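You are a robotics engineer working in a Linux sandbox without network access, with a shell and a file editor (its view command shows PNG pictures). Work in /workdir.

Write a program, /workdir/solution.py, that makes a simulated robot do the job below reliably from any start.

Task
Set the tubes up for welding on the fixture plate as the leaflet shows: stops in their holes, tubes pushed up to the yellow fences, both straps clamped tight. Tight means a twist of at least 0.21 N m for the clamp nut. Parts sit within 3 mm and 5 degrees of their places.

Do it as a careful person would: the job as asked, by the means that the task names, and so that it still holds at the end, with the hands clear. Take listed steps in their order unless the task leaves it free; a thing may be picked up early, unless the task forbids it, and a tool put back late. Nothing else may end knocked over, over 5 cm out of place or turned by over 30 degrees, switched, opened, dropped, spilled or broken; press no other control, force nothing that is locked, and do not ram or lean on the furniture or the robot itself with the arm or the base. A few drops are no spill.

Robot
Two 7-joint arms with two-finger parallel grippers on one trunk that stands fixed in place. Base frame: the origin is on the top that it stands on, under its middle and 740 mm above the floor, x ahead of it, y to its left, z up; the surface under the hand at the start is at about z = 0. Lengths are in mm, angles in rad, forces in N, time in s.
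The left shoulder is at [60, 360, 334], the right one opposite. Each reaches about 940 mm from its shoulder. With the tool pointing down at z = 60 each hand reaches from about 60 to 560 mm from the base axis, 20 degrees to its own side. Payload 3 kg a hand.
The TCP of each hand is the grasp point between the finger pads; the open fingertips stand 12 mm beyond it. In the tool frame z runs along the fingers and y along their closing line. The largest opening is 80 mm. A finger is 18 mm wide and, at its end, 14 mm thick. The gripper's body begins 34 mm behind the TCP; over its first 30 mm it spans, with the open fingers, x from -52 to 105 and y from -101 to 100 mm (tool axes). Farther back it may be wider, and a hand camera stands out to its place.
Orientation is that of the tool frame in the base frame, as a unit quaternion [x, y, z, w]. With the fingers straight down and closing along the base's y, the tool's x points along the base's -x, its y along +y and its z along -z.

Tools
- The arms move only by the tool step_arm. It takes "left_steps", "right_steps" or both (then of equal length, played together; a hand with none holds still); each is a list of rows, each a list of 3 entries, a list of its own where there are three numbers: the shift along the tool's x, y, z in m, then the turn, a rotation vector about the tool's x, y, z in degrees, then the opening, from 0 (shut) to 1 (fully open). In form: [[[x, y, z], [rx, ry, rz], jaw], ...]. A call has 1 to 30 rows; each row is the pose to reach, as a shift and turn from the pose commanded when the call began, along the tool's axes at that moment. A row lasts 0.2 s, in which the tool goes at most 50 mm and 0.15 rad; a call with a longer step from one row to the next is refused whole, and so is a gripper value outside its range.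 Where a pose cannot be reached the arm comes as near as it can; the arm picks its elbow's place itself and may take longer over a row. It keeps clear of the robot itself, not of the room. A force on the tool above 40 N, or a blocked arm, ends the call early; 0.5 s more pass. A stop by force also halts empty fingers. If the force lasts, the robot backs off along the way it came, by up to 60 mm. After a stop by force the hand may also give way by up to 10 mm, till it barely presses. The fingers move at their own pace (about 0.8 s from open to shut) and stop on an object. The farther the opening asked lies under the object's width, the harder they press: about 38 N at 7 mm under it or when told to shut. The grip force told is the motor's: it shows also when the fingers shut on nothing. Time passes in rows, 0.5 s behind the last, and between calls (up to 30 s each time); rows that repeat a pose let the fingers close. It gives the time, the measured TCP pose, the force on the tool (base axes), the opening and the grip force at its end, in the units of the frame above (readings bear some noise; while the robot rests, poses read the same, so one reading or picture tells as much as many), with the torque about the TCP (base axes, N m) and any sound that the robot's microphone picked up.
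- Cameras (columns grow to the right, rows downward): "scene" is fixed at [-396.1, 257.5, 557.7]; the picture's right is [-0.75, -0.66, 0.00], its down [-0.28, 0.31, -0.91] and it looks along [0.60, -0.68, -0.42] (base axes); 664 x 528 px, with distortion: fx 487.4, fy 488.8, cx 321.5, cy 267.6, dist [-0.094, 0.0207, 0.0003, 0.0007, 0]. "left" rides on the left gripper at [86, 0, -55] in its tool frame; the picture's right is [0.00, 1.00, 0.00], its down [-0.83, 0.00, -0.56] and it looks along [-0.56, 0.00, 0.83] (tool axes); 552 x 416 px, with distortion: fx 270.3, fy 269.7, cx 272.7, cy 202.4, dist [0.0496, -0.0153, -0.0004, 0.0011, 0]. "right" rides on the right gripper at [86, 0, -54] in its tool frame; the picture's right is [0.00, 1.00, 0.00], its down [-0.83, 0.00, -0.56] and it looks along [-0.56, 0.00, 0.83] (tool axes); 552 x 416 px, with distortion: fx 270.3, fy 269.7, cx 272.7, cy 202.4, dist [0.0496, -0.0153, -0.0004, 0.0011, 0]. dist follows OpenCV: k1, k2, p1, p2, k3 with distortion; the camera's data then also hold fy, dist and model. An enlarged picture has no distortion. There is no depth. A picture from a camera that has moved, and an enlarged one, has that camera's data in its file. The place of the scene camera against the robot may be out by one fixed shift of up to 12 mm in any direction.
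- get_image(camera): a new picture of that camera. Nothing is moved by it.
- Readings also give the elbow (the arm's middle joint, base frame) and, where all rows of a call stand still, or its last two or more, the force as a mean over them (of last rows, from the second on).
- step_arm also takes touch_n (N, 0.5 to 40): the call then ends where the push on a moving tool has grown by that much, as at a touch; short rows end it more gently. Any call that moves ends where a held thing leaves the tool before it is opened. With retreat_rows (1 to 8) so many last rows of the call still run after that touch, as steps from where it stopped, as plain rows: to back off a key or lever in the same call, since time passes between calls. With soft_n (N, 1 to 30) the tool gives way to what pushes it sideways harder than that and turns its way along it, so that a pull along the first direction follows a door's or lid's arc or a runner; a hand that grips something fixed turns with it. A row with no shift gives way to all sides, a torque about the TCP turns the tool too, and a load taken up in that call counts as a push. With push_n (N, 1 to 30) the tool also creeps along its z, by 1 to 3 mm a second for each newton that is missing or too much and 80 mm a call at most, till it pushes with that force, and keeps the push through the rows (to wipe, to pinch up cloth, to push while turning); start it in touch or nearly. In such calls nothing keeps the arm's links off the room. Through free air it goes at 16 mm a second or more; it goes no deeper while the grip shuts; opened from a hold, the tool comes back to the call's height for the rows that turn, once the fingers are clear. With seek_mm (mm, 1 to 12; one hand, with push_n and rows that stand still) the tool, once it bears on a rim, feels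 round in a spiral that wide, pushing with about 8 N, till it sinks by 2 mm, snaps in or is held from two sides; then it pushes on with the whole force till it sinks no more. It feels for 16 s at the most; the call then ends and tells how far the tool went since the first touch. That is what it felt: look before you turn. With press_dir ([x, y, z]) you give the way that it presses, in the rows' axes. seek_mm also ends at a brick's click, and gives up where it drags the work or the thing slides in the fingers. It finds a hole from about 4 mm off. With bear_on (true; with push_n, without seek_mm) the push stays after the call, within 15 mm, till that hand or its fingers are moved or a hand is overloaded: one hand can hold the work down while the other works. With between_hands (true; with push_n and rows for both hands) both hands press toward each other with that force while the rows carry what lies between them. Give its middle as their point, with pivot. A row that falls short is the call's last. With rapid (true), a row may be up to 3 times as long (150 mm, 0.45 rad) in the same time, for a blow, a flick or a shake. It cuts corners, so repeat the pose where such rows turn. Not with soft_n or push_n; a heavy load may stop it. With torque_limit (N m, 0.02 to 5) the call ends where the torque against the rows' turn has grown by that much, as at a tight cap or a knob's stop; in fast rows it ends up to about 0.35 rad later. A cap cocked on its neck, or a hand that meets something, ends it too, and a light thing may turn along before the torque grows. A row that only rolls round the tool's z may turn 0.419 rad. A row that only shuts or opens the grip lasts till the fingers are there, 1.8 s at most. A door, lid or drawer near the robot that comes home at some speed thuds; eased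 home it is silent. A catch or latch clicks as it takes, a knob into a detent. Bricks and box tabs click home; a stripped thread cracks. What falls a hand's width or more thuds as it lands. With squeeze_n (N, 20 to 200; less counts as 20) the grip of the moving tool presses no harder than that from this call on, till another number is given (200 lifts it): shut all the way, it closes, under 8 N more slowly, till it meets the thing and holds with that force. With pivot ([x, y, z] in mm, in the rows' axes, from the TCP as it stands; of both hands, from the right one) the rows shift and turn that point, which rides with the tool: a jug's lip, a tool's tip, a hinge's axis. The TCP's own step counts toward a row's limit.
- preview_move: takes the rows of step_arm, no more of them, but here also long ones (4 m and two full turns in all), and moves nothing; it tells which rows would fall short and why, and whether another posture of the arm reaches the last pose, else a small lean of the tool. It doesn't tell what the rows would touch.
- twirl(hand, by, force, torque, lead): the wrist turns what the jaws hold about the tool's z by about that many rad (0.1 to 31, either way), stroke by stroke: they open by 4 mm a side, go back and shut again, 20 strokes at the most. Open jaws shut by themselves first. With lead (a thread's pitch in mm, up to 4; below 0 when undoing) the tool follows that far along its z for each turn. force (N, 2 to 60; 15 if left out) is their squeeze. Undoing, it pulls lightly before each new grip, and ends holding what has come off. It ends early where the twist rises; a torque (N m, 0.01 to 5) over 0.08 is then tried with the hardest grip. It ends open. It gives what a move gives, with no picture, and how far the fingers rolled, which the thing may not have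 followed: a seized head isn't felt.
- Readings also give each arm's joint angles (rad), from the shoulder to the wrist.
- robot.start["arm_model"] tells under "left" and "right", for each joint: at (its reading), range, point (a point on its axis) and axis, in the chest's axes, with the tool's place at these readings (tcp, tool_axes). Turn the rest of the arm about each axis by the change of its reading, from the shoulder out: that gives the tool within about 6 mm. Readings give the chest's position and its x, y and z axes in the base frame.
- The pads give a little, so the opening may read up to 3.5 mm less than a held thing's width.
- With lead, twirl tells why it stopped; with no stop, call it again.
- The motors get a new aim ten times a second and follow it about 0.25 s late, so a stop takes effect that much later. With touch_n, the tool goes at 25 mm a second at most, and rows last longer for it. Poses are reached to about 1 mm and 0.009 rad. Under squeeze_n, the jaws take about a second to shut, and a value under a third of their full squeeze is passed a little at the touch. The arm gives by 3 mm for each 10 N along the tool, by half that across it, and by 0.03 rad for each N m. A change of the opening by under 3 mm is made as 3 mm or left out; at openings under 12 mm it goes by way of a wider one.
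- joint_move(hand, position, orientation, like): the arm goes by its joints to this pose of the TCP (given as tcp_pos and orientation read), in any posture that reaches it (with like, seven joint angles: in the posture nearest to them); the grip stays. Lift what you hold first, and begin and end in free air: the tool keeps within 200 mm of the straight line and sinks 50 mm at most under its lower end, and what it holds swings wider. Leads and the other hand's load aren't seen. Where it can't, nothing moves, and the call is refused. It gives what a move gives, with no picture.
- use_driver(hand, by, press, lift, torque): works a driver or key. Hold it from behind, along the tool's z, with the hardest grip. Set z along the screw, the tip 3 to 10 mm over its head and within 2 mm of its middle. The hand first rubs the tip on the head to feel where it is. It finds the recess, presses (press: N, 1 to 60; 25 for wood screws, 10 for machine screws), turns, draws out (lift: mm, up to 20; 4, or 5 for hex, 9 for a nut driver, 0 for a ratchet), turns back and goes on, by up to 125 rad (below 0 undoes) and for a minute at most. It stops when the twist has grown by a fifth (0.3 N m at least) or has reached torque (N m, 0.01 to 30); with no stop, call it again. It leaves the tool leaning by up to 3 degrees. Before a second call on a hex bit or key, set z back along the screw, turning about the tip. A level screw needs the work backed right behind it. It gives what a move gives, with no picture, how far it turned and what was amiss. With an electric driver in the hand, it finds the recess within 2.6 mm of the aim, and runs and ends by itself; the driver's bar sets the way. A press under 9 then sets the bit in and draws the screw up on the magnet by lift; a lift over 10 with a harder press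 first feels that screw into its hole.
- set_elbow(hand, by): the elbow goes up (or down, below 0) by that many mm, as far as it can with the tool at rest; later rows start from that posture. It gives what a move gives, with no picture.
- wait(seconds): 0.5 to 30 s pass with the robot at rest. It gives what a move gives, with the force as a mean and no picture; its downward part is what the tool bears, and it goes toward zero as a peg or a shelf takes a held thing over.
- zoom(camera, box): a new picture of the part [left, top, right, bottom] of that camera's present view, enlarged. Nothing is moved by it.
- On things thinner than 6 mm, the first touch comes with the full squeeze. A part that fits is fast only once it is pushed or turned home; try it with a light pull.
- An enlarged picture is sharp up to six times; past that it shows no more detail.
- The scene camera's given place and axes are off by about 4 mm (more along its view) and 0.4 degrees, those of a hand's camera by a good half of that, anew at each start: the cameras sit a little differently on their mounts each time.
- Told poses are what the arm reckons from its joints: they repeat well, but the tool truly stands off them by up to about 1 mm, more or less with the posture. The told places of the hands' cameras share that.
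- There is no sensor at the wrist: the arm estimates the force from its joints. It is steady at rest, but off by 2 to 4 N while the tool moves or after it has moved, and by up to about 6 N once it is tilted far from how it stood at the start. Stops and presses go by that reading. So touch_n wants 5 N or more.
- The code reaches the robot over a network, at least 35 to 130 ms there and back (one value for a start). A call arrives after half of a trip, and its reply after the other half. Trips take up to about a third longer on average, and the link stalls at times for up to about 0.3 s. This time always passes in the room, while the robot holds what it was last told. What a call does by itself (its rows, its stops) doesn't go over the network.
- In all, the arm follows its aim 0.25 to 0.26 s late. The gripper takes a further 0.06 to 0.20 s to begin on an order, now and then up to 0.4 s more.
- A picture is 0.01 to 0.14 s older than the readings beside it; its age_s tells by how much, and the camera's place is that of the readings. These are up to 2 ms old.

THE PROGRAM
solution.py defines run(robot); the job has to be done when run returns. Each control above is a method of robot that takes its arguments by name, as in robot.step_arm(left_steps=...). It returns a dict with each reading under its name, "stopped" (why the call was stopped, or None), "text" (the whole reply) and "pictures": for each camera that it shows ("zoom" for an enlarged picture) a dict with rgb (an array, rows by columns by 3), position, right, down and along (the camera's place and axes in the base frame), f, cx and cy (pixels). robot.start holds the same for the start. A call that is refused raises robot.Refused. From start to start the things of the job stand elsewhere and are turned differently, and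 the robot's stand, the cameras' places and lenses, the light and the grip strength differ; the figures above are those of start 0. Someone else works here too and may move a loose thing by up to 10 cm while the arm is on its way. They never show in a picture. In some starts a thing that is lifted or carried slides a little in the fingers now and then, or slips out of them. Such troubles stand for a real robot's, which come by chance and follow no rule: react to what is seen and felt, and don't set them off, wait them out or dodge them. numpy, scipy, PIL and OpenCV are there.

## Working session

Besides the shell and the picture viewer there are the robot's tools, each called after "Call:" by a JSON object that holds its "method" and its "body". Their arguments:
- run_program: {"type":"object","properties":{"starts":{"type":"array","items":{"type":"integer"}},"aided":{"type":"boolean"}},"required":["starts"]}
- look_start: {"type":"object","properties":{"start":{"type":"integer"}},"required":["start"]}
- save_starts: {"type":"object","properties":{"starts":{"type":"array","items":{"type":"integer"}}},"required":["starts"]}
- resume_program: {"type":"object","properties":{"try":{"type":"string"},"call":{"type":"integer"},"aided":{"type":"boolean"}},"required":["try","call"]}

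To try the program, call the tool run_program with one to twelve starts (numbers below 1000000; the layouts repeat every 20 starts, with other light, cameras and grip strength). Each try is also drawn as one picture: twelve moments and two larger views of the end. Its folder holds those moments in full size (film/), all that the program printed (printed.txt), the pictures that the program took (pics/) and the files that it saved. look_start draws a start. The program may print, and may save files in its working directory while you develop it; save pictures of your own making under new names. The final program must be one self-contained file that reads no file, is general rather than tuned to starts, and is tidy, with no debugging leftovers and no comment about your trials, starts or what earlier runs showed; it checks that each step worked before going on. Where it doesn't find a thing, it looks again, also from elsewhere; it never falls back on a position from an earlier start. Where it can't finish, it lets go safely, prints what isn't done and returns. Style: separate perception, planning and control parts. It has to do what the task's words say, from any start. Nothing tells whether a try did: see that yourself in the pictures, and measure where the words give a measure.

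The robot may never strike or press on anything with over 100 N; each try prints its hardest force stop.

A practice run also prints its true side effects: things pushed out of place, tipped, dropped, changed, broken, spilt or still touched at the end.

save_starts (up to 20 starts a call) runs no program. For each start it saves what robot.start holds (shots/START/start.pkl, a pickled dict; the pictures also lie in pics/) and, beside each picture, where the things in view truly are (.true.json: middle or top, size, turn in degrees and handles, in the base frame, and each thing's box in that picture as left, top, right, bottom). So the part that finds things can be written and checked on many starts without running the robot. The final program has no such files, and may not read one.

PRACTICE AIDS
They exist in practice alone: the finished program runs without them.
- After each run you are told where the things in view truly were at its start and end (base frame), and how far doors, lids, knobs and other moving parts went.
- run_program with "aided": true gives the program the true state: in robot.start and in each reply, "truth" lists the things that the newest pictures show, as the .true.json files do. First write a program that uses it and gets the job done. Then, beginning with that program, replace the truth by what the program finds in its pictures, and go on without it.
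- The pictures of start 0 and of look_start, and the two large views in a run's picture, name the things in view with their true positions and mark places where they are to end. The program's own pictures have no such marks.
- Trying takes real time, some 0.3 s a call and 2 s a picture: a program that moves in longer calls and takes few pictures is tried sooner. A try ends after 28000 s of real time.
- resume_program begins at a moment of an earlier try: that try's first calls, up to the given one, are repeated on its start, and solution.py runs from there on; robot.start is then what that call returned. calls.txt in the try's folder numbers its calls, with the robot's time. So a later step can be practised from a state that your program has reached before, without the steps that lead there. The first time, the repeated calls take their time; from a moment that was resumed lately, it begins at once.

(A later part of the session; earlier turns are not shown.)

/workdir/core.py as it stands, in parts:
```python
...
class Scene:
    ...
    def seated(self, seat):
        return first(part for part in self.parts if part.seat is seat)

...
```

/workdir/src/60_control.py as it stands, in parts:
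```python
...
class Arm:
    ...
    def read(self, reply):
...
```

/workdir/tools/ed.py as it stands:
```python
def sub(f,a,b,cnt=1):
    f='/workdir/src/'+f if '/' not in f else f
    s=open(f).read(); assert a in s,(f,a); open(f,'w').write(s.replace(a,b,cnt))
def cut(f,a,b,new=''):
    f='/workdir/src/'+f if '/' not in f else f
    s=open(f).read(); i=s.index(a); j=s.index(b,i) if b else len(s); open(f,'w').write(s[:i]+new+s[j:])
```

```bash
cd /workdir && for s in 0 99 118 97 41 44; do echo "== $s"; grep -E "winder|drift|  X|roll |felt|swing|PRINT" runs/039_start$s/log.txt | cut -c1-330; done
```

```text
== 0
 229   felt 7.8 squeeze 38.6 [-1.26  0.2   1.37  2.65  2.72 -0.49 -0.04]
 237   winder span 2.16 [-1.05  0.42  1.26  2.75  2.13 -0.47 -0.21] [ 0.16 -0.37  0.16]
 329   roll 1.68 of 2.16 0.12 [-0.51 -0.39 -0.58] 0.42 in row 17 : the torque grew by the amount asked
 414   roll 2.01 of 2.16 0.12 [-0.34 -0.89  0.56] 0.42 in row 20 : the torque grew by the amount asked
 421   roll 0.05 of 2.16 0.12 [-0.46 -0.37 -0.06] 0.42 in row 3 : the torque grew by the amount asked
 460   roll 0.03 of 2.16 0.12 [-0.25  0.44 -0.28] 0.25 in row 3 : the torque grew by the amount asked
 462   drift 0.00/0.4>0.4 0.01/0.4>0.4 0.01/0.4>0.4 0.01/0.3>0.3 0.02/0.1>0.1 0.02/0.2>0.2 0.02/0.6>0.6 0.03/0.7>0.7 0.03/0.4>0.4 0.03/0.6>0.6 0.03/0.7>0.7 0.04/0.4>0.4 0.05/0.9>0.9 0.04/0.8>0.8 0.05/0.5>0.5 0.05/0.4>0.4 0.06/1.1>1.1 0.07/0.5>0.5 0.09/0.7>0.7 0.08/0.4>0.4 0.07/0.2>0.2 0.07/0.5>0.5 0.10/0.3>0.3
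 476   felt 0.7 squeeze 37.6 [-1.24  0.19  1.36  2.65  2.73 -0.48 -0.04]
 476   X [1.0]-124 [0.6]132*2.0 [0.6]132*0.0 B125 B125 B125 P124 P124*0.0
 526   felt 7.8 squeeze 37.9 [-1.53 -0.64  1.29  2.96  1.08  0.71 -2.83]
 533   roll 0.10 of 0.10 0.2 [-0.52  0.08  0.12] None 
 533   winder span 2.60 [-1.85 -0.44  1.65  2.92  1.21  0.48 -2.84] [-0.52  0.08  0.12]
 692   roll 1.21 of 2.60 0.12 [ 0.9  -0.58  0.44] 0.42 in row 12 : the torque grew by the amount asked
 698   roll 0.14 of 2.60 0.12 [ 0.46  0.07 -0.2 ] 0.42 in row 4 : the torque grew by the amount asked
 719   roll 0.19 of 2.60 0.12 [ 0.65  0.06 -0.11] 0.25 in row 4 : the torque grew by the amount asked
 721   drift 0.00/0.5>0.5 0.02/0.6>0.6 0.01/0.4>0.4 0.02/0.2>0.2 0.02/0.3>0.3 0.03/0.6>0.6 0.03/0.5>0.5 0.04/0.4>0.4 0.04/0.4>0.4 0.05/0.5>0.5 0.06/0.7>0.7 0.07/0.5>0.5 0.07/0.3>0.3 0.07/0.5>0.5 0.08/0.3>0.3 0.09/1.2>1.2 0.09/0.3>0.3 0.09/0.6>0.6
 734   felt 0.9 squeeze 38.1 [-1.53 -0.64  1.29  2.96  1.07  0.71 -2.83]
 734   X [1.0]163 [0.8]94*1.2 [0.8]92*0.1 B90 B90 P90*0.2
 734 PRINT The tubes are set up and both straps are clamped.
== 99
 242   felt 7.4 squeeze 36.2 [ 1.26  0.21 -1.42  2.66 -2.68 -0.49 -1.1 ]
 250   winder span 2.32 [ 0.54  0.23 -0.7   2.66 -2.66 -0.34 -2.53] [0.   0.29 0.32]
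 419   roll 0.48 of 2.32 0.12 [-0.51 -0.12 -0.57] 0.42 in row 6 : the torque grew by the amount asked
 425   roll 0.27 of 2.32 0.12 [-0.36 -0.66  0.54] 0.42 in row 4 : the torque grew by the amount asked
 459   roll 0.13 of 2.32 0.12 [-0.33 -0.54  0.88] 0.25 in row 4 : the torque grew by the amount asked
 461   drift 0.00/0.4>0.4 0.03/1.0>1.0 0.01/0.7>0.7 0.03/0.1>0.1 0.01/0.8>0.8 0.01/0.4>0.4 0.02/0.2>0.2 0.04/0.3>0.3 0.03/0.4>0.4 0.03/0.3>0.3 0.04/0.2>0.2 0.05/0.6>0.6 0.06/0.8>0.8 0.06/0.7>0.7 0.06/0.9>0.9 0.06/0.6>0.6 0.07/0.5>0.5 0.09/0.9>0.9 0.10/0.5>0.5 0.14/0.2>0.2 0.11/1.1>0.6
 478   felt 0.3 squeeze 35.6 [ 1.24  0.2  -1.39  2.66 -2.71 -0.49 -1.06]
 478   X [1.4]-158 [0.9]69 [0.4]-66 [0.3]-91*0.5 [0.3]-99*0.3 B-118 B-120 B-122 P-122*0.1
 532   felt 7.4 squeeze 35.7 [ 1.58  0.72 -1.8   2.95  1.14  0.78 -2.87]
 539   roll 0.10 of 0.10 0.2 [-0.29 -0.11 -0.27] None 
 539   winder span 2.60 [ 1.3   0.57 -1.47  2.91  1.3   0.58 -2.88] [-0.29 -0.11 -0.27]
 704   roll 1.52 of 2.60 0.12 [-0.43 -0.01  0.58] 0.42 in row 15 : the torque grew by the amount asked
 710   roll 0.02 of 2.60 0.12 [-0.41  0.21 -0.12] 0.42 in row 3 : the torque grew by the amount asked
 739   roll 0.09 of 2.60 0.12 [-0.33  0.09  0.11] 0.25 in row 4 : the torque grew by the amount asked
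 742   drift 0.00/0.4>0.4 0.02/0.4>0.4 0.02/0.7>0.7 0.02/1.0>1.0 0.02/0.5>0.5 0.03/0.6>0.6 0.04/0.3>0.3 0.04/0.7>0.7 0.04/0.8>0.8 0.04/0.4>0.4 0.04/0.7>0.7 0.05/0.7>0.7 0.06/0.9>0.9 0.07/0.8>0.8 0.07/0.2>0.2 0.06/0.5>0.5 0.06/0.3>0.3 0.07/0.4>0.4 0.07/0.4>0.4
 754   felt 0.4 squeeze 35.6 [ 1.58  0.72 -1.8   2.95  1.14  0.78 -2.88]
 754   X [1.2]-108 [0.6]103 [0.3]14*1.5 [0.3]14*0.0 B9 B8 B6 P6*0.1
 754 PRINT The tubes are set up and both straps are clamped.
== 118
 123   swing True [-0.06 -0.01 -0.91  2.82 -2.73 -0.25  0.02] [-0.32 -0.01 -0.65  2.82 -2.73 -0.24  0.02] None
 276   swing True [ 0.66  0.02 -0.98  2.66  1.77 -0.11 -0.15] [ 0.45  0.01 -0.76  2.67  1.74 -0.12 -0.11] None
 323   roll 1.52 of 1.52 0.12 [0.08 1.12 0.54] 0.42 
 344   felt 7.7 squeeze 37.5 [-1.14  0.26  1.77  2.77  2.57 -0.49  0.62]
 352   winder span 2.16 [-0.68  0.34  1.37  2.85  2.15 -0.39  0.18] [ 0.06 -0.58  0.36]
 455   roll 1.47 of 2.16 0.12 [-0.54 -0.07 -0.2 ] 0.42 in row 16 : the torque grew by the amount asked
 538   roll 0.55 of 2.16 0.12 [0.18 0.26 0.56] 0.42 in row 8 : the torque grew by the amount asked
 544   roll 0.35 of 2.16 0.12 [ 0.09  0.07 -0.02] 0.42 in row 5 : the torque grew by the amount asked
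 572   roll 0.01 of 2.16 0.12 [ 0.11  0.19 -0.17] 0.25 in row 3 : the torque grew by the amount asked
 574   drift 0.00/0.7>0.7 0.04/0.6>0.6 0.03/0.8>0.8 0.05/0.3>0.3 0.06/0.1>0.1 0.07/0.4>0.4 0.07/0.5>0.5 0.05/0.6>0.6 0.06/0.4>0.4 0.08/0.5>0.5 0.08/0.4>0.4 0.09/0.4>0.4 0.09/0.6>0.6 0.11/0.5>0.5 0.10/0.6>0.6 0.10/0.3>0.3 0.12/0.2>0.2 0.11/0.4>0.4 0.11/0.5>0.5 0.12/0.1>0.1 0.12/0.5>0.5 0.14/0.3>0.5 0.11/0.4>0.4
 587   felt 0.4 squeeze 36.9 [-1.15  0.26  1.76  2.77  2.59 -0.48  0.6 ]
 587   X [1.4]-30 [1.0]-152 [0.5]85 [0.4]61*0.5 [0.3]50*0.3 B45 B45 B44 P44*0.0
 620   roll 0.41 of 1.36 0.12 [ 0.03 -0.09  0.37] 0.42 in row 7 : the arm was blocked (arm near the robot's body)
 642   felt 8.1 squeeze 36.7 [ 1.19 -0.26 -1.25  2.81  2.58 -0.48  0.46]
 649   winder span 1.92 [ 1.76 -0.25 -1.74  2.88  2.24 -0.32  0.42] [-0.98  0.28 -0.39]
 655   roll 1.93 of 1.92 0.12 [ 0.01  1.46 -0.96] 0.42 
 664   roll 1.93 of 1.92 0.12 [ 0.41  0.96 -0.68] 0.42 
 676   roll 1.92 of 1.92 0.12 [ 0.02  0.67 -0.59] 0.42 
 685   roll 1.92 of 1.92 0.12 [ 0.22  0.67 -0.8 ] 0.42 
 695   roll 1.92 of 1.92 0.12 [ 0.22  0.47 -0.42] 0.42 
 704   roll 1.93 of 1.92 0.12 [ 0.32  0.57 -0.53] 0.42 
 714   roll 1.93 of 1.92 0.12 [ 0.32  0.37 -0.65] 0.42 
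 724   roll 1.92 of 1.92 0.12 [ 0.22  0.98 -0.57] 0.42 
 734   roll 1.92 of 1.92 0.12 [ 0.12  0.87 -0.68] 0.42 
 745   roll 1.92 of 1.92 0.12 [ 0.13  0.48 -0.9 ] 0.42 
 756   roll 1.93 of 1.92 0.12 [ 0.23  0.88 -0.42] 0.42 
 767   roll 1.91 of 1.92 0.12 [ 0.13  0.78 -0.03] 0.42 
 778   roll 1.92 of 1.92 0.12 [0.34 0.39 0.05] 0.42 
 788   roll 1.92 of 1.92 0.12 [ 0.34  0.69 -0.56] 0.42 
 798   roll 1.93 of 1.92 0.12 [0.33 0.58 0.12] 0.42 
 810   roll 1.92 of 1.92 0.12 [ 0.23  0.69 -0.6 ] 0.42 
 820   roll 1.92 of 1.92 0.12 [ 0.24  0.49 -0.11] 0.42 
 829   roll 1.93 of 1.92 0.12 [ 0.54  0.69 -0.83] 0.42 
 840   roll 1.92 of 1.92 0.12 [ 0.44  0.29 -0.74] 0.42 
 848   roll 0.80 of 1.92 0.12 [0.28 0.13 0.32] 0.42 in row 9 : the torque grew by the amount asked
 855   roll 0.30 of 1.92 0.12 [ 0.46  0.1  -0.22] 0.42 in row 5 : the torque grew by the amount asked
 860   roll 1.92 of 1.92 0.4 [0.33 0.48 0.29] None 
 868   roll 1.92 of 1.92 0.4 [ 0.33  0.18 -0.11] None 
 877   roll 1.92 of 1.92 0.4 [0.35 0.4  0.09] None 
 883   roll 0.02 of 1.92 0.12 [ 0.15  0.19 -0.63] 0.25 in row 3 : the torque grew by the amount asked
 884   drift 0.00/1.1>1.1 0.05/0.8>0.8 0.11/1.1>0.2 0.05/0.8>0.8 0.02/0.7>0.7 0.03/0.6>0.6 0.06/0.3>0.3 0.18/0.3>0.6 0.04/0.4>0.4 0.14/0.5>0.6 0.13/0.6>0.5 0.14/0.4>0.5 0.21/0.6>0.7 0.09/0.6>0.6 0.09/0.3>0.3 0.15/0.5>0.5 0.11/0.6>0.6 0.10/0.3>0.3 0.16/0.8>0.5 0.12/0.4>0.4 0.11/0.4>0.4 0.10/0.4>0.4 0.10/0.5>0.5 0.18/0.2>0.4 0.12/
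 897   felt 0.7 squeeze 37.1 [ 1.2  -0.25 -1.27  2.81  2.6  -0.48  0.43]
 897   X [1.2]70 [0.9]-40 [0.7]-87*0.8 [0.6]-95*0.3 B-107 B-108 B-109 P-109*0.0
 897 PRINT The tubes are set up and both straps are clamped.
== 97
  91 PRINT Looking again: the long tube at (275, -157) is no longer there.
 192   swing True [ 0.09  0.03 -1.07  2.8  -2.72 -0.36  0.22] [-0.11  0.02 -0.84  2.8  -2.78 -0.35  0.29] None
 192   swing True [ 0.09  0.03 -1.07  2.8  -2.72 -0.36  0.22] [-0.11  0.02 -0.84  2.8  -2.78 -0.35  0.29] None
 312   felt 7.5 squeeze 20.6 [ 1.25  0.21 -1.41  2.66 -2.68 -0.49 -1.09]
 321   winder span 2.16 [ 0.55  0.24 -0.71  2.65 -2.67 -0.35 -2.54] [-0.05 -0.07 -0.08]
 501   roll 1.17 of 2.16 0.12 [ 0.12 -0.15  0.9 ] 0.42 in row 13 : the torque grew by the amount asked
 507   roll 0.09 of 2.16 0.12 [-0.54  0.03 -0.08] 0.42 in row 4 : the torque grew by the amount asked
 621   roll 0.28 of 2.16 0.12 [-0.45 -0.46  0.31] 0.25 in row 4 : the torque grew by the amount asked
 624   drift 0.00/0.1>0.1 0.02/0.4>0.4 0.01/0.4>0.4 0.02/0.6>0.6 0.02/0.6>0.6 0.02/0.3>0.3 0.03/0.4>0.4 0.08/0.6>0.6 0.04/0.4>0.4 0.04/0.5>0.5 0.04/0.5>0.5 0.04/0.9>0.9 0.05/0.7>0.7 0.05/0.8>0.8 0.07/0.7>0.7 0.05/0.8>0.8 0.10/0.8>0.8 0.06/0.9>0.9 0.12/0.5>0.5 0.12/0.3>0.3 0.12/0.6>0.6 0.12/0.9>0.9 0.14/0.4>0.4 0.05/0.8>0.8 0.06/
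 640   felt 0.3 squeeze 20.9 [ 1.24  0.19 -1.4   2.66 -2.72 -0.48 -1.05]
 640   X [1.0]-178 [0.6]58 [0.2]7 [-0.0]6*1.2 [-0.1]5*0.1 B2 B-1 B-3 B-5 B-5 B-5 B-6 B-6 B-7 B-7 B-7 B-8 B-8 B-8 P-8*0.3
 693   felt 7.5 squeeze 21.2 [ 1.58  0.73 -1.8   2.95  1.14  0.79 -2.87]
 700   roll 0.10 of 0.10 0.2 [ 0.17 -0.08 -0.2 ] None 
 700   winder span 2.60 [ 1.3   0.58 -1.48  2.91  1.31  0.6  -2.89] [ 0.17 -0.08 -0.2 ]
1003   roll 0.08 of 2.60 0.12 [0.35 0.34 0.35] 0.25 in row 4 : the torque grew by the amount asked
1005   drift 0.00/0.3>0.3 0.02/0.3>0.3 0.02/0.5>0.5 0.02/0.5>0.5 0.02/0.4>0.4 0.02/0.7>0.7 0.04/0.6>0.6 0.04/0.3>0.3 0.05/0.4>0.4 0.06/0.3>0.3 0.06/0.5>0.5 0.07/0.6>0.6 0.07/0.8>0.8 0.08/0.5>0.5 0.07/0.5>0.5 0.07/0.4>0.4 0.07/0.4>0.4 0.08/0.5>0.5 0.07/0.7>0.7 0.08/0.5>0.5 0.07/0.4>0.4 0.08/0.1>0.4 0.06/0.5>0.5 0.06/0.4>0.4 0.06/
1018   felt 0.3 squeeze 20.4 [ 1.57  0.72 -1.8   2.95  1.14  0.79 -2.87]
1018   X [1.3]-106 [0.7]104 [0.2]55 [-0.3]54 [-0.8]54 [-1.3]53 B49 B49 B48 B48 B47 B47 B47 B46 B45 B45 B45 B44 P44*0.1
1018 PRINT The tubes are set up and both straps are clamped.
== 41
  70 PRINT Looking again: the long tube at (365, -60) is no longer there.
 190 PRINT Looking again: the strap is not in the fingers.
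 338   felt 7.6 squeeze 43.3 [-0.71  0.2   1.2   2.6   2.74 -0.5   0.83]
 345   winder span 1.84 [-0.61  0.42  1.18  2.69  2.19 -0.47  0.47] [ 0.24 -0.2  -0.32]
 351   roll 1.84 of 1.84 0.12 [-0.07 -0.03 -0.29] 0.42 
 361   roll 1.84 of 1.84 0.12 [-0.07  0.17 -0.63] 0.42 
 371   roll 1.85 of 1.84 0.12 [ 0.33 -0.23 -0.86] 0.42 
 381   roll 1.84 of 1.84 0.12 [ 0.13 -0.23 -1.19] 0.42 
 391   roll 1.84 of 1.84 0.12 [ 0.13 -0.44 -1.12] 0.42 
 400   roll 1.30 of 1.84 0.12 [-0.09 -0.22 -0.97] 0.42 in row 13 : the torque grew by the amount asked
 411   roll 1.84 of 1.84 0.12 [ 0.23 -0.44 -0.6 ] 0.42 
 420   roll 1.84 of 1.84 0.12 [ 0.33 -0.24 -0.53] 0.42 
 430   roll 1.85 of 1.84 0.12 [ 0.53 -0.54 -0.87] 0.42 
 441   roll 1.84 of 1.84 0.12 [ 0.03 -0.24 -0.2 ] 0.42 
 451   roll 1.84 of 1.84 0.12 [ 0.23 -0.34 -0.24] 0.42 
 461   roll 1.84 of 1.84 0.12 [ 0.33 -0.24  0.03] 0.42 
 473   roll 1.84 of 1.84 0.12 [ 0.23 -0.44 -0.1 ] 0.42 
 485   roll 1.84 of 1.84 0.12 [-0.17 -0.14 -0.24] 0.42 
 494   roll 1.84 of 1.84 0.12 [ 0.13 -0.24 -0.77] 0.42 
 505   roll 1.84 of 1.84 0.12 [ 0.13 -0.44 -1.11] 0.42 
 514   roll 1.84 of 1.84 0.12 [-0.07 -0.04 -0.94] 0.42 
 524   roll 1.84 of 1.84 0.12 [ 0.13  0.16 -1.17] 0.42 
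 534   roll 1.85 of 1.84 0.12 [ 0.03 -0.04 -0.51] 0.42 
 545   roll 1.55 of 1.84 0.12 [-0.18  0.07 -0.74] 0.42 in row 16 : the torque grew by the amount asked
 551   roll 0.11 of 1.84 0.12 [ 0.05  0.09 -0.16] 0.42 in row 4 : the torque grew by the amount asked
 557   roll 1.84 of 1.84 0.4 [ 0.23 -0.04  0.64] None 
 566   roll 1.84 of 1.84 0.4 [ 0.03  0.06 -0.56] None 
 573   roll 0.02 of 1.84 0.12 [-0.15 -0.01 -0.19] 0.25 in row 3 : the torque grew by the amount asked
 576   drift 0.00/0.4>0.4 0.01/0.5>0.5 0.02/0.8>0.8 0.02/1.0>1.0 0.04/1.0>1.0 0.03/0.8>0.8 0.05/0.3>0.3 0.06/0.7>0.7 0.09/0.8>0.8 0.08/0.2>0.1 0.06/0.4>0.4 0.05/0.4>0.4 0.05/0.5>0.5 0.07/1.0>1.0 0.06/0.5>0.5 0.07/0.7>0.7 0.06/0.7>0.7 0.08/0.9>0.9 0.07/0.6>0.6 0.07/0.4>0.4 0.08/0.3>0.3 0.08/0.2>0.2 0.09/0.4>0.4 0.10/0.7>0.7
 591   felt 0.2 squeeze 43.3 [-0.72  0.22  1.21  2.6   2.71 -0.51  0.87]
 591   X [1.1]-37 [0.8]-143 [0.5]133*1.6 [0.4]126*0.1 B113 B113 P113*0.0
 626   roll 2.34 of 2.34 0.12 [-0.15 -1.79  0.08] 0.42 
 644   felt 7.5 squeeze 43.1 [-1.42  0.21  1.35  2.64  2.71 -0.49 -2.31]
 651   winder span 2.08 [-1.19  0.39  1.21  2.73  2.17 -0.45 -2.45] [-0.26  0.2  -0.12]
 699   roll 0.68 of 2.08 0.12 [ 0.06 -0.12  0.05] 0.42 in row 8 : the torque grew by the amount asked
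 757   roll 0.31 of 2.08 0.12 [-0.06 -0.21  0.05] 0.42 in row 5 : the torque grew by the amount asked
 842   roll 1.30 of 2.08 0.12 [ 0.06 -0.34  0.22] 0.42 in row 13 : the torque grew by the amount asked
 849   roll 0.44 of 2.08 0.12 [-0.36 -0.11  0.37] 0.42 in row 6 : the torque grew by the amount asked
 870   roll 0.07 of 2.08 0.12 [ 0.72 -0.1  -0.09] 0.25 in row 4 : the torque grew by the amount asked
 872   drift 0.00/0.3>0.3 0.05/0.7>0.7 0.03/0.5>0.5 0.06/0.4>0.4 0.06/0.3>0.3 0.04/0.5>0.5 0.05/0.4>0.4 0.07/0.4>0.4 0.06/0.4>0.4 0.05/0.3>0.3 0.08/0.4>0.4 0.06/0.5>0.5 0.07/0.4>0.4 0.07/0.6>0.6 0.07/0.6>0.6 0.07/0.5>0.5 0.08/0.1>0.1 0.10/0.1>0.1 0.11/0.3>0.3 0.09/0.3>0.3 0.08/0.6>0.6 0.09/0.7>0.7 0.10/1.1>1.1
 887   felt 0.3 squeeze 43.3 [-1.41  0.22  1.34  2.64  2.69 -0.5  -2.28]
 887   X [1.1]-117 [0.7]124 [0.5]48*1.3 [0.4]36*0.4 B27 B27 P27*0.1
 887 PRINT The tubes are set up and both straps are clamped.
== 44
  90   swing True [ 0.2   0.03  0.3   2.95 -0.06  0.17 -2.49] [ 0.45  0.03  0.07  2.95  0.01  0.16 -2.54] None
 238   felt 7.4 squeeze 26.3 [ 0.65  0.22 -1.17  2.59 -2.72 -0.51 -1.94]
 246   winder span 2.00 [ 0.05  0.26 -0.57  2.58 -2.72 -0.37 -2.99] [0.58 0.04 0.26]
 449   roll 1.88 of 2.00 0.12 [ 0.02 -0.18  0.91] 0.42 in row 19 : the torque grew by the amount asked
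 543   roll 0.47 of 2.00 0.12 [0.29 0.17 0.07] 0.25 in row 7 : the torque grew by the amount asked
 546   drift 0.00/0.6>0.6 0.07/0.7>0.9 0.09/0.3>0.3 0.01/0.7>0.7 0.01/0.4>0.4 0.02/0.4>0.4 0.01/0.4>0.4 0.02/0.7>0.7 0.03/0.6>0.6 0.02/0.5>0.5 0.02/0.5>0.5 0.04/0.7>0.7 0.03/0.7>0.7 0.02/0.4>0.4 0.10/0.6>0.5 0.04/0.7>0.7 0.05/0.4>0.4 0.03/0.3>0.3 0.04/0.4>0.4 0.02/0.4>0.4 0.05/0.2>0.2 0.07/0.5>0.5 0.06/0.4>0.4 0.06/0.6>0.6 0.06/
 561   felt 0.5 squeeze 25.9 [ 0.7   0.24 -1.23  2.59 -2.67 -0.52 -1.98]
 561   X [1.0]-62 [0.6]-177 [0.2]82 [-0.2]62 [-0.5]62*1.9 [-0.9]61 [-1.3]61 B59 B57 B57 B56 B56 B55 B55 B54 B52 P52*0.5
 609   felt 7.4 squeeze 26.2 [ 0.01 -0.16 -0.87  2.84 -0.31  0.42 -0.57]
 617   winder span 2.60 [-0.02  0.09 -0.7   2.84  0.25  0.24 -1.81] [ 0.21  0.27 -0.33]
 897   roll 0.40 of 2.60 0.12 [0.46 0.59 0.22] 0.25 in row 5 : the torque grew by the amount asked
 900   drift 0.00/0.5>0.5 0.05/0.8>0.8 0.06/0.7>0.7 0.09/0.5>0.5 0.10/0.8>0.8 0.12/0.4>0.4 0.12/0.4>0.3 0.12/0.2>0.2 0.13/0.4>0.3 0.12/0.3>0.2 0.14/0.6>0.7 0.14/0.7>0.6 0.14/0.5>0.5 0.14/0.3>0.2 0.15/0.4>0.5 0.14/0.5>0.6 0.13/0.5>0.6 0.16/0.5>0.6 0.13/0.3>0.3 0.15/0.7>0.6 0.13/0.2>0.2 0.15/0.4>0.2 0.13/0.4>0.3 0.15/0.5>0.6 0.15/
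 914   felt 0.3 squeeze 26.5 [-0.05 -0.15 -0.81  2.84 -0.28  0.42 -0.59]
 914   X [1.1]-114 [0.6]96 [0.1]23 [-0.4]23 [-0.9]22 [-1.4]21 B20 B18 B16 B15 B14 B13 B12 P12*0.4
 914 PRINT The tubes are set up and both straps are clamped.
```

```bash
cd /workdir && cp -r src /tmp/src_039 && ./build.sh exp/debug.py && cat tools/mock.py && cat src/20_things.py
```

```text
# offline run of the job with perfect perception and ideal motion: mock.py [-v] [-m] layouts (layout:seed with -m moves parts at random)
import sys,pickle,time; sys.path.insert(0,'/workdir')
import core; from core import *
exec(open('/workdir/exp/truth.py').read())
np.set_printoptions(precision=1,suppress=True,linewidth=170)
V='-v' in sys.argv; PATHS='-p' in sys.argv
def _pitch(t): return round(float(np.degrees(np.arccos(-t.R[2,2].clip(-1,1))*np.sign(t.R[2,0]))))
def _tool(t): return '(%.0f,%.0f,%.0f y%d p%d)'%(*t.p,np.degrees(np.arctan2(-t.R[0,1],t.R[1,1])),_pitch(t))
class FakeHand(Hand):
    def __init__(s):
        s.joints=np.array([0,-0.3,0,2.2,0,1.2,0.]); s.pose=s.commanded=Postures(s.joints).tool(); s.opening=80.; s.held=None; s.way_out=[]; s.reply={'stopped':None}; s.left=0
    def goto(s,p):
        q=inverse_kinematics(p); q=q[posture_room(q,[])>-30] if len(q) else q
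        if len(q): s.joints=q[joint_distance(q,s.joints).argmin()]
        s.pose=s.commanded=p
    def play(s,poses,**o):
        s.reply={'stopped':None}
        if 'torque_limit' in o:
            s.left+=1
            if J.scene.seated(J.step[2]) and J.scene.seated(J.step[2]).pose.p[2]<63.2: s.reply={'stopped':'torque'}; return False
        for p in poses[::3]+poses[-1:]: s.goto(p)
        return True
    def reaches(s,*t): return True
    def look(s): return None
    def feel_nut(s,w):
        Hand.feel_nut(s,w); return J.scene.seated(J.step[2]).pose.p[2]-63
    def grasp(s,k,p):
        s.set_opening(k.width); s.held=Part(k,p); s.squeeze=21.
    def set_opening(s,o,**k): s.opening=max(o,30.) if o==0 and J.step[0]!='push_home' and J.step[0]!='push_back' else o
    def swing_to(s,q): s.joints=q; s.pose=s.commanded=Postures(q).tool(); return True
    def travel(s,st,solids):
        if PATHS: return Hand.travel(s,st,solids)
        s.withdraw(); s.opening=s.opening if s.held else st.opening; s.swing_to(st.postures[(st.costs+0.5*joint_distance(st.postures,s.joints)).argmin()])
    def look(s): return None
class FakeLookout(Lookout):
    def first_survey(s): pass
    def survey(s,a=0): pass
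    def remeasure(s,p): pass
    def measure_held(s,exactly): pass
    def check_fixture(s): pass
    def review_seats(s,v):
        if len(v)<3: J.notes.append('views%d'%len(v))
        return True
    def inspect(s,part):
        if not s.view(part.pose.p,130+part.kind.size[0]/2.5,np.degrees(part.pose.yaw)+np.array([90,-90,60,-60,120,-120,0,180]),(26,14,34),s.scene.solids()): raise Trouble('no view')
core.plate_shift=lambda *a:np.zeros(3); core.rest_left_arm=lambda r:None
core.print=lambda *a:(J.notes.append(a[0][:90]) if not a[0].startswith(('The tubes are','Not done')) else None, V and print(*a))
class Mock(Job):
    def __init__(s,sc):
        s.robot=None; s.hand=FakeHand(); s.scene=sc; s.planner=Planner(sc); s.lookout=FakeLookout(s.hand,s.planner); s.notes=[]
    def open_steps(s):
        o=Job.open_steps(s); s.step=o and o[0]; return o
    def pick(s,t):
        if V: print('pick',t.part,'cost %.1f %.1f %.1f'%(t.grip.cost,t.pick.cost,t.place.cost),_tool(t.pick.tool),'->',_tool(t.place.tool),t.pick.opening,t.place.opening,'%.0fs'%(time.time()-t0),flush=True)
        elif t.cost>9 or not t.part.is_upright: s.notes.append('%s%s p%d>p%d c%.0f'%(t.part.kind.name[:2],'' if t.part.is_upright else 'L',_pitch(t.pick.tool),_pitch(t.place.tool),t.cost))
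        Job.pick(s,t)
    def set_aside(s,st=None): s.notes.append('aside:'+s.hand.held.kind.name[:5]); Job.set_aside(s,st)
    def drag(s,k):
        s.notes.append('drag:%s %d'%(k.part.kind.name[:5],np.linalg.norm(k.target.p-k.part.pose.p))); Job.drag(s,k)
    def shove(s,k,**o):
        if V or o: s.notes.append('shove o%d %s c%.1f'%(k.station.opening,_tool(k.station.way[2]),k.cost))
        Job.shove(s,k,**o)
    def rake(s,r):
        k=r.stroke; s.notes.append('rake %s by %s %s c%.1f'%(k.part,k.target.p-k.part.pose.p,_tool(k.station.way[2]),k.cost)); Job.rake(s,r)
    def tighten(s,k,seat):
        s.hand.left=0; Job.tighten(s,k,seat)
        if s.hand.left>15: s.notes.append('strokes%d'%s.hand.left)
    def recover(s,a):
        if len(s.notes)>4 and s.notes[-1]==s.notes[-2]: raise Trouble('stuck')
        Job.recover(s,a)
def scene_for(a):
    sc=true_scene(pickle.load(open(f'/workdir/data/{a.split(":")[0]}/things.pkl','rb'))); (n,b),(r,l)=sc.bench
    sc.bench=np.array([(0.,b-4),(r+4,l)])
    P=map_points(0)[::12,::12].reshape(-1,3); sc.bare=P[(P[:,0]>30)&(P[:,0]<b-34)&(P[:,1]>r+34)&(P[:,1]<sc.plate.p[1]+320)]
    if ':' in a:
        rng=np.random.default_rng(int(a.split(':')[1])*100+int(a.split(':')[0]))
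        for p in [sc.loose(k)[rng.integers(k.count)] for k in (STOP,STOP,KINDS[rng.integers(1,5)],KINDS[rng.integers(1,5)])]:
            for _ in range(99):
                d=rot_z(rng.uniform(0,7))[:,0]*rng.uniform(30,100); q=Pose(p.pose.p+d,rot_z(rng.normal(0,.2))@p.pose.R)
                if p.kind is STOP and rng.random()<0.7: q=Pose((*q.p[:2],12),lying_axes(rng.uniform(0,7)))
                B=Part(p.kind,q).balls
                if clearance(B[None],sc.solids(p)[1:]+ROBOT_BASES)[0]>4 and B[:,0].min()>15: p.pose=q; break
    return sc
if __name__=='__main__':
  for a in [x for x in sys.argv[1:] if x[0]!='-']:
    t0=time.time(); J=Mock(scene_for(a)); J.run()
    print(a,'OK' if not J.open_steps() else 'FAIL','%.0fs'%(time.time()-t0),'; '.join(dict.fromkeys(J.notes)) if J.open_steps() else '; '.join(J.notes),flush=True)


# ======================================================================================
# The things of the job, and the set-up that the leaflet shows
# ======================================================================================

@dataclass(frozen=True)
class Kind:
    """A sort of part. Its frame is in the middle of its body, x along a bar, z up."""
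    name: str
    size: tuple
    colour: str
    count: int
    is_round: bool = False
    bore: float = 0.0

    @property
    def width(self):
        return self.size[1]

    @property
    def half(self):
        return np.array(self.size) / 2

    @property
    def turns(self):
        """Turns about its z that leave it looking the same."""
        return [Pose(R=r) for r in rot_z(np.arange(0, 6.28, np.pi / (12 if self.is_round else 1)))]


STOP = Kind("stop", (24, 24, 23), "blue", 6, is_round=True)
LONG_TUBE = Kind("long tube", (275, 25, 25), "steel", 2)
SHORT_TUBE = Kind("short tube", (124, 25, 25), "steel", 3)
STRAP = Kind("strap", (170, 22, 12), "red", 2, bore=9.5)
NUT = Kind("nut", (30, 30, 12), "brass", 2, is_round=True, bore=8.6)
KINDS = (STOP, LONG_TUBE, SHORT_TUBE, STRAP, NUT)
PIN_RADIUS, PIN_LENGTH = 7.7, 11.5
STOP_PROFILES = ([(11.7, -11.5), (11.7, 8.5), (10, 11.5)], [(7.3, -23), (7.3, -11.5)])
THREAD_LEAD = 1.25
THREAD_RUN = 7.7         # that a nut goes down from where it meets the thread
NUT_PROFILE = [(14.8, -2), (14.8, 5.3), (14.2, 6)]       # of its knurled disc, above a hub

# The plate's frame is on its top, in the hole next to the corner of the fences.
PLATE_HEIGHT = 20.0
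HOLE_PITCH = 50.0
FENCE = 38.0
STUDS = [(-50.0, 0.0), (-50.0, -150.0)]
STUD_HEIGHT = 48.0
HOLES = np.array([(x, y, 0.0) for x in -HOLE_PITCH * np.arange(4)
                  for y in -HOLE_PITCH * np.arange(6) if (x, y) not in STUDS])
ACROSS = rot_z(np.pi / 2)
STOP_SEATS = [Pose((x, y, 11.5)) for x, y in
              ((-150, 0), (-150, -200), (-50, -50), (-50, -100), (-50, -200), (-50, -250))]
FAR_TUBE_SEAT = Pose((25.5, -99.5, 12.5), ACROSS)
NEAR_TUBE_SEAT = Pose((-123.5, -99.5, 12.5), ACROSS)
SHORT_TUBE_SEATS = [Pose((-49, y, 12.5)) for y in (25.5, -75, -225)]
STRAP_SEATS = [Pose((x, y, 31)) for x, y in STUDS]
NUT_SEATS = [Pose((x, y, 43)) for x, y in STUDS]
BACKED_UP = NEAR_TUBE_SEAT.shifted((-1.6, 0, 0))         # while the short tubes go in
SEATS = {STOP: STOP_SEATS, LONG_TUBE: [FAR_TUBE_SEAT, NEAR_TUBE_SEAT],
         SHORT_TUBE: SHORT_TUBE_SEATS, STRAP: STRAP_SEATS, NUT: NUT_SEATS}

LEAFLET_WIDTH, LEAFLET_LENGTH, LEAFLET_DEPTH, LEAFLET_LEAN = 420.0, 306.0, 193.0, np.radians(30)
BLOCK_HALF, BLOCK_HEIGHT = (48.0, 75.0), 18.0


@dataclass(eq=False)
class Part:
    kind: Kind
    pose: Pose
    seat: Pose = None        # its place on the fixture, once it is there
    done: set = field(default_factory=set)       # the steps that it has been through there

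    def __str__(self):
        return f"the {self.kind.name} at ({self.pose.p[0]:.0f}, {self.pose.p[1]:.0f})"

    @property
    def is_upright(self):
        return self.pose.R[2, 2] > 0.9

    @property
    def ends(self):
        return self.pose(np.outer((1, -1), self.kind.half * (1, 0, 0)))

    @property
    def bottom(self):
        return min(solid.bounds()[0][2] for solid in self.solids)

    def turned(self, axes):
        """The same part with other axes, resting on the same level."""
        other = Part(self.kind, Pose(self.pose.p, axes))
        return Part(self.kind, other.pose.shifted((self.bottom - other.bottom) * UP))

    @property
    def solids(self):
        half = self.kind.half
        body = Solid(self.pose, tuple(half), half[0] if self.kind.is_round else 0.0)
        if self.kind is not STOP:
            return [body]
        return [body, post(0, 0, PIN_RADIUS, (-half[2] - PIN_LENGTH, -half[2]), self.pose)]

    @property
    def balls(self):
        """Its shape as balls, for checks against solids."""
        x, y, z = self.kind.half
        if self.kind.is_round:
            local = beads((0, 0, 0), (0, 0, -z if self.kind is STOP else 0), x + 1, 2)
        else:
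            local = as_balls(box_surface((-x, x), (-y, y), (-z, z), 13))
        return np.c_[self.pose(local[:, :3]), local[:, 3]]


def span(kind, grip):
    """A part's size between the jaws; a stop may be held end on."""
    return kind.size[2] + PIN_LENGTH if abs(grip.R[2, 1]) > 0.7 else kind.width


def resting_height(kind):
    """Of a part's middle above what it stands on."""
    return kind.half[2] + (PIN_LENGTH if kind is STOP else 0)


def lying_axes(heading):
    """A stop on its side, its top end toward the heading."""
    return rot_z(heading) @ rot_y(np.pi / 2)


def fixture_solids(plate):
    outer = FENCE + 20
    return ([block((-178, 60), (-278, 60), (-PLATE_HEIGHT, 0), plate),
             block((FENCE, outer), (-260, outer), (0, 20), plate),
             block((-159, outer), (FENCE, outer), (0, 20), plate)]
            + [post(x, y, 4, (0, STUD_HEIGHT), plate) for x, y in STUDS]
            + [post(x, y, 6, (20, 21.5), plate) for x, y in
               ((48, 48), (48, -100), (48, -250), (-50, 48), (-150, 48))])


def leaflet_solids(foot, width=LEAFLET_WIDTH):
    """The leaning sheet and its stand; foot is the middle of its lower edge, x into it."""
    across = (-width / 2, width / 2)
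    return [block((0, 130), across, (0, LEAFLET_LENGTH), foot @ Pose(R=rot_y(LEAFLET_LEAN))),
            block((0, LEAFLET_DEPTH), across, (0, 4), foot)]


def block_solid(middle):
    return block((-BLOCK_HALF[0], BLOCK_HALF[0]), (-BLOCK_HALF[1], BLOCK_HALF[1]),
                 (0, BLOCK_HEIGHT), middle)


ROBOT_BASES = [s for y in (-360, 360) for s in (
    post(60, y, 76, (0, 330)), block((-100, 65), (y - 98, y + 98), (0, 140)))] + [
    post(0, 0, 30, (0, 1500)), post(0, 0, 56, (0, 75)), block((-130, 80), (-40, 40), (70, 110))]
TABLE = block((-2000, 2000), (-2000, 2000), (-100, 0))


@dataclass
class Scene:
    """What is known of the bench."""
    plate: Pose = None
    furniture: list = field(default_factory=list)
    clutter: list = field(default_factory=list)
    parts: list = field(default_factory=list)
    bench: tuple = None      # least and greatest x and y of the bench top
    bare: np.ndarray = None  # points of it round which nothing lies

    @property
    def floor(self):
        """The level of the bench top, as the hand camera has it."""
        return self.plate.p[2] - PLATE_HEIGHT

    def solids(self, without=None):
        return ([TABLE] + self.furniture + self.clutter
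                + [s for part in self.parts if part is not without for s in part.solids])

    def loose(self, kind=None):
        return [part for part in self.parts if kind in (None, part.kind) and part.seat is None]

    def movable(self):
        """The parts that may be taken out of the way; under a strap all stay in their seats."""
        return self.loose() if any(map(self.seated, STRAP_SEATS)) else self.parts

    @property
    def is_complete(self):
        return all(sum(part.kind is kind for part in self.parts) == kind.count for kind in KINDS)

    def without(self, parts):
        return replace(self, parts=[part for part in self.parts if part not in parts])

    def seated(self, seat):
        return first(part for part in self.parts if part.seat is seat)

    def reopen(self, part):
        """The steps for a part, and the pushes for the long tubes, are to be taken again."""
        for other in filter(None, (part, *map(self.seated, SEATS[LONG_TUBE]))):
            other.done.clear()

    def unseat(self, part):
        self.reopen(part)
        part.seat = None

    def is_on_plate(self, part):
        return fixture_solids(self.plate)[0].distance(part.pose.p * (1, 1, 0) + 10 * UP) < 0

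    def off_seat(self, part, seat):
        """How far a part lies from a seat along and across it, and by how much it is turned."""
        place = self.plate @ seat
        along, across, _ = np.abs(place.inverse()(part.pose.p))
        return along, across, 0.0 if part.kind.is_round else abs(wrap(part.pose.yaw - place.yaw, np.pi))

    def gaps_at_stops(self, tube):
        """How far the near tube has to go back at each of its two stops."""
        (x0, y0, _), (x1, y1, _) = self.plate.inverse()(tube.ends)
        return np.array([x0 + (x1 - x0) * (seat.p[1] - y0) / (y1 - y0) - BACKED_UP.p[0]
                         for seat in STOP_SEATS[:2]])
```

```bash
cd /workdir && python3 - <<'EOF'
exec(open('tools/ed.py').read())
sub('tools/mock.py',"""            if J.scene.seated(J.step[2]) and J.scene.seated(J.step[2]).pose.p[2]<63.2: s.reply={'stopped':'torque'}; return False
""","""            if J.step[0]=='tighten' and s.pose.p[2]<74.7: s.reply={'stopped':'torque'}; return False
""")
sub('tools/mock.py',"if s.hand.left>15:","if s.hand.left>24:")
EOF
export OMP_NUM_THREADS=1; (timeout 560 python3 tools/mock.py -p 0 1 2 3 4 5 6 7 8 9 > /tmp/m1.txt 2>&1 &) ; timeout 560 python3 tools/mock.py -p 10 11 12 13 14 15 16 17 18 19 > /tmp/m2.txt 2>&1; sleep 5; cut -c1-420 /tmp/m1.txt /tmp/m2.txt
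```

```text
0 OK 25s shove o66 (287,-464,39 y180 p0) c1.2; aside:strap; drag:short 24
1 OK 25s stL p0>p0 c5; aside:stop; stL p50>p-40 c3; shove o66 (295,-384,39 y180 p0) c2.1; strokes26
2 OK 26s shove o66 (295,-384,39 y180 p0) c2.1; drag:strap 100; strokes26
3 OK 55s aside:stop; rake the stop at (169, -373) by [ -0. -78.   0.] (276,-340,113 y0 p-5) c3.4; aside:long ; rake the stop at (81, -465) by [78.  0.  0.] (73,-583,122 y-78 p-10) c10.2; aside:long ; shove o66 (295,-334,46 y180 p0) c2.8; aside:strap; drag:short 120; Planning anew: the hand has no room to roll.
4 OK 27s shove o66 (287,-564,39 y0 p0) c1.3; drag:short 120; drag:strap 80
5 OK 27s shove o66 (295,-384,39 y180 p0) c2.1; aside:strap; drag:short 80; strokes26
6 OK 26s shove o66 (287,-464,39 y180 p0) c1.2; drag:strap 36
7 OK 25s shove o66 (287,-464,39 y180 p0) c1.2; aside:strap; drag:short 37
8 OK 26s shove o66 (287,-464,39 y180 p0) c1.2; aside:strap; drag:short 37
9 OK 25s shove o66 (287,-464,39 y180 p0) c1.2
10 OK 32s stL p-15>p-15 c7; aside:stop; stL p50>p-40 c3; shove o66 (295,-384,39 y180 p0) c2.1; aside:strap; drag:short 24; strokes26
11 OK 27s shove o66 (287,-464,39 y180 p0) c1.2; aside:strap; drag:short 49
12 OK 29s shove o66 (295,-384,39 y180 p0) c2.1; aside:strap; drag:short 24; strokes26
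13 OK 27s shove o66 (287,-464,39 y180 p0) c1.2; aside:strap; drag:short 37
14 OK 27s shove o66 (287,-464,39 y180 p0) c1.2; drag:short 64
15 OK 31s stL p0>p0 c3; aside:stop; stL p-34>p56 c5; shove o66 (295,-384,39 y180 p0) c2.1; drag:short 49; aside:strap; drag:short 50; strokes26
16 OK 40s shove o66 (287,-264,39 y180 p0) c1.2; aside:strap; drag:short 37
17 OK 30s shove o66 (287,-464,39 y180 p0) c1.2; aside:strap; drag:short 25
18 OK 42s stL p0>p0 c7; aside:stop; stL p54>p-36 c4; shove o0 (219,-630,39 y-90 p0) c0.6; shove o0 (255,-246,41 y-90 p-15) c3.7; shove o0 (262,-490,39 y89 p0) c2.1; shove o0 (236,-246,41 y-90 p-15) c1.5; shove o0 (228,-482,41 y-90 p15) c1.6; drag:short 37; drag:strap 80
19 OK 36s rake the stop at (137, -435) by [  -0. -128.    0.] (261,-425,113 y-12 p-5) c9.9; aside:long ; stL p0>p0 c2; aside:stop; stL p50>p-40 c3; shove o66 (287,-464,39 y180 p0) c1.2; aside:strap; drag:short 65
```

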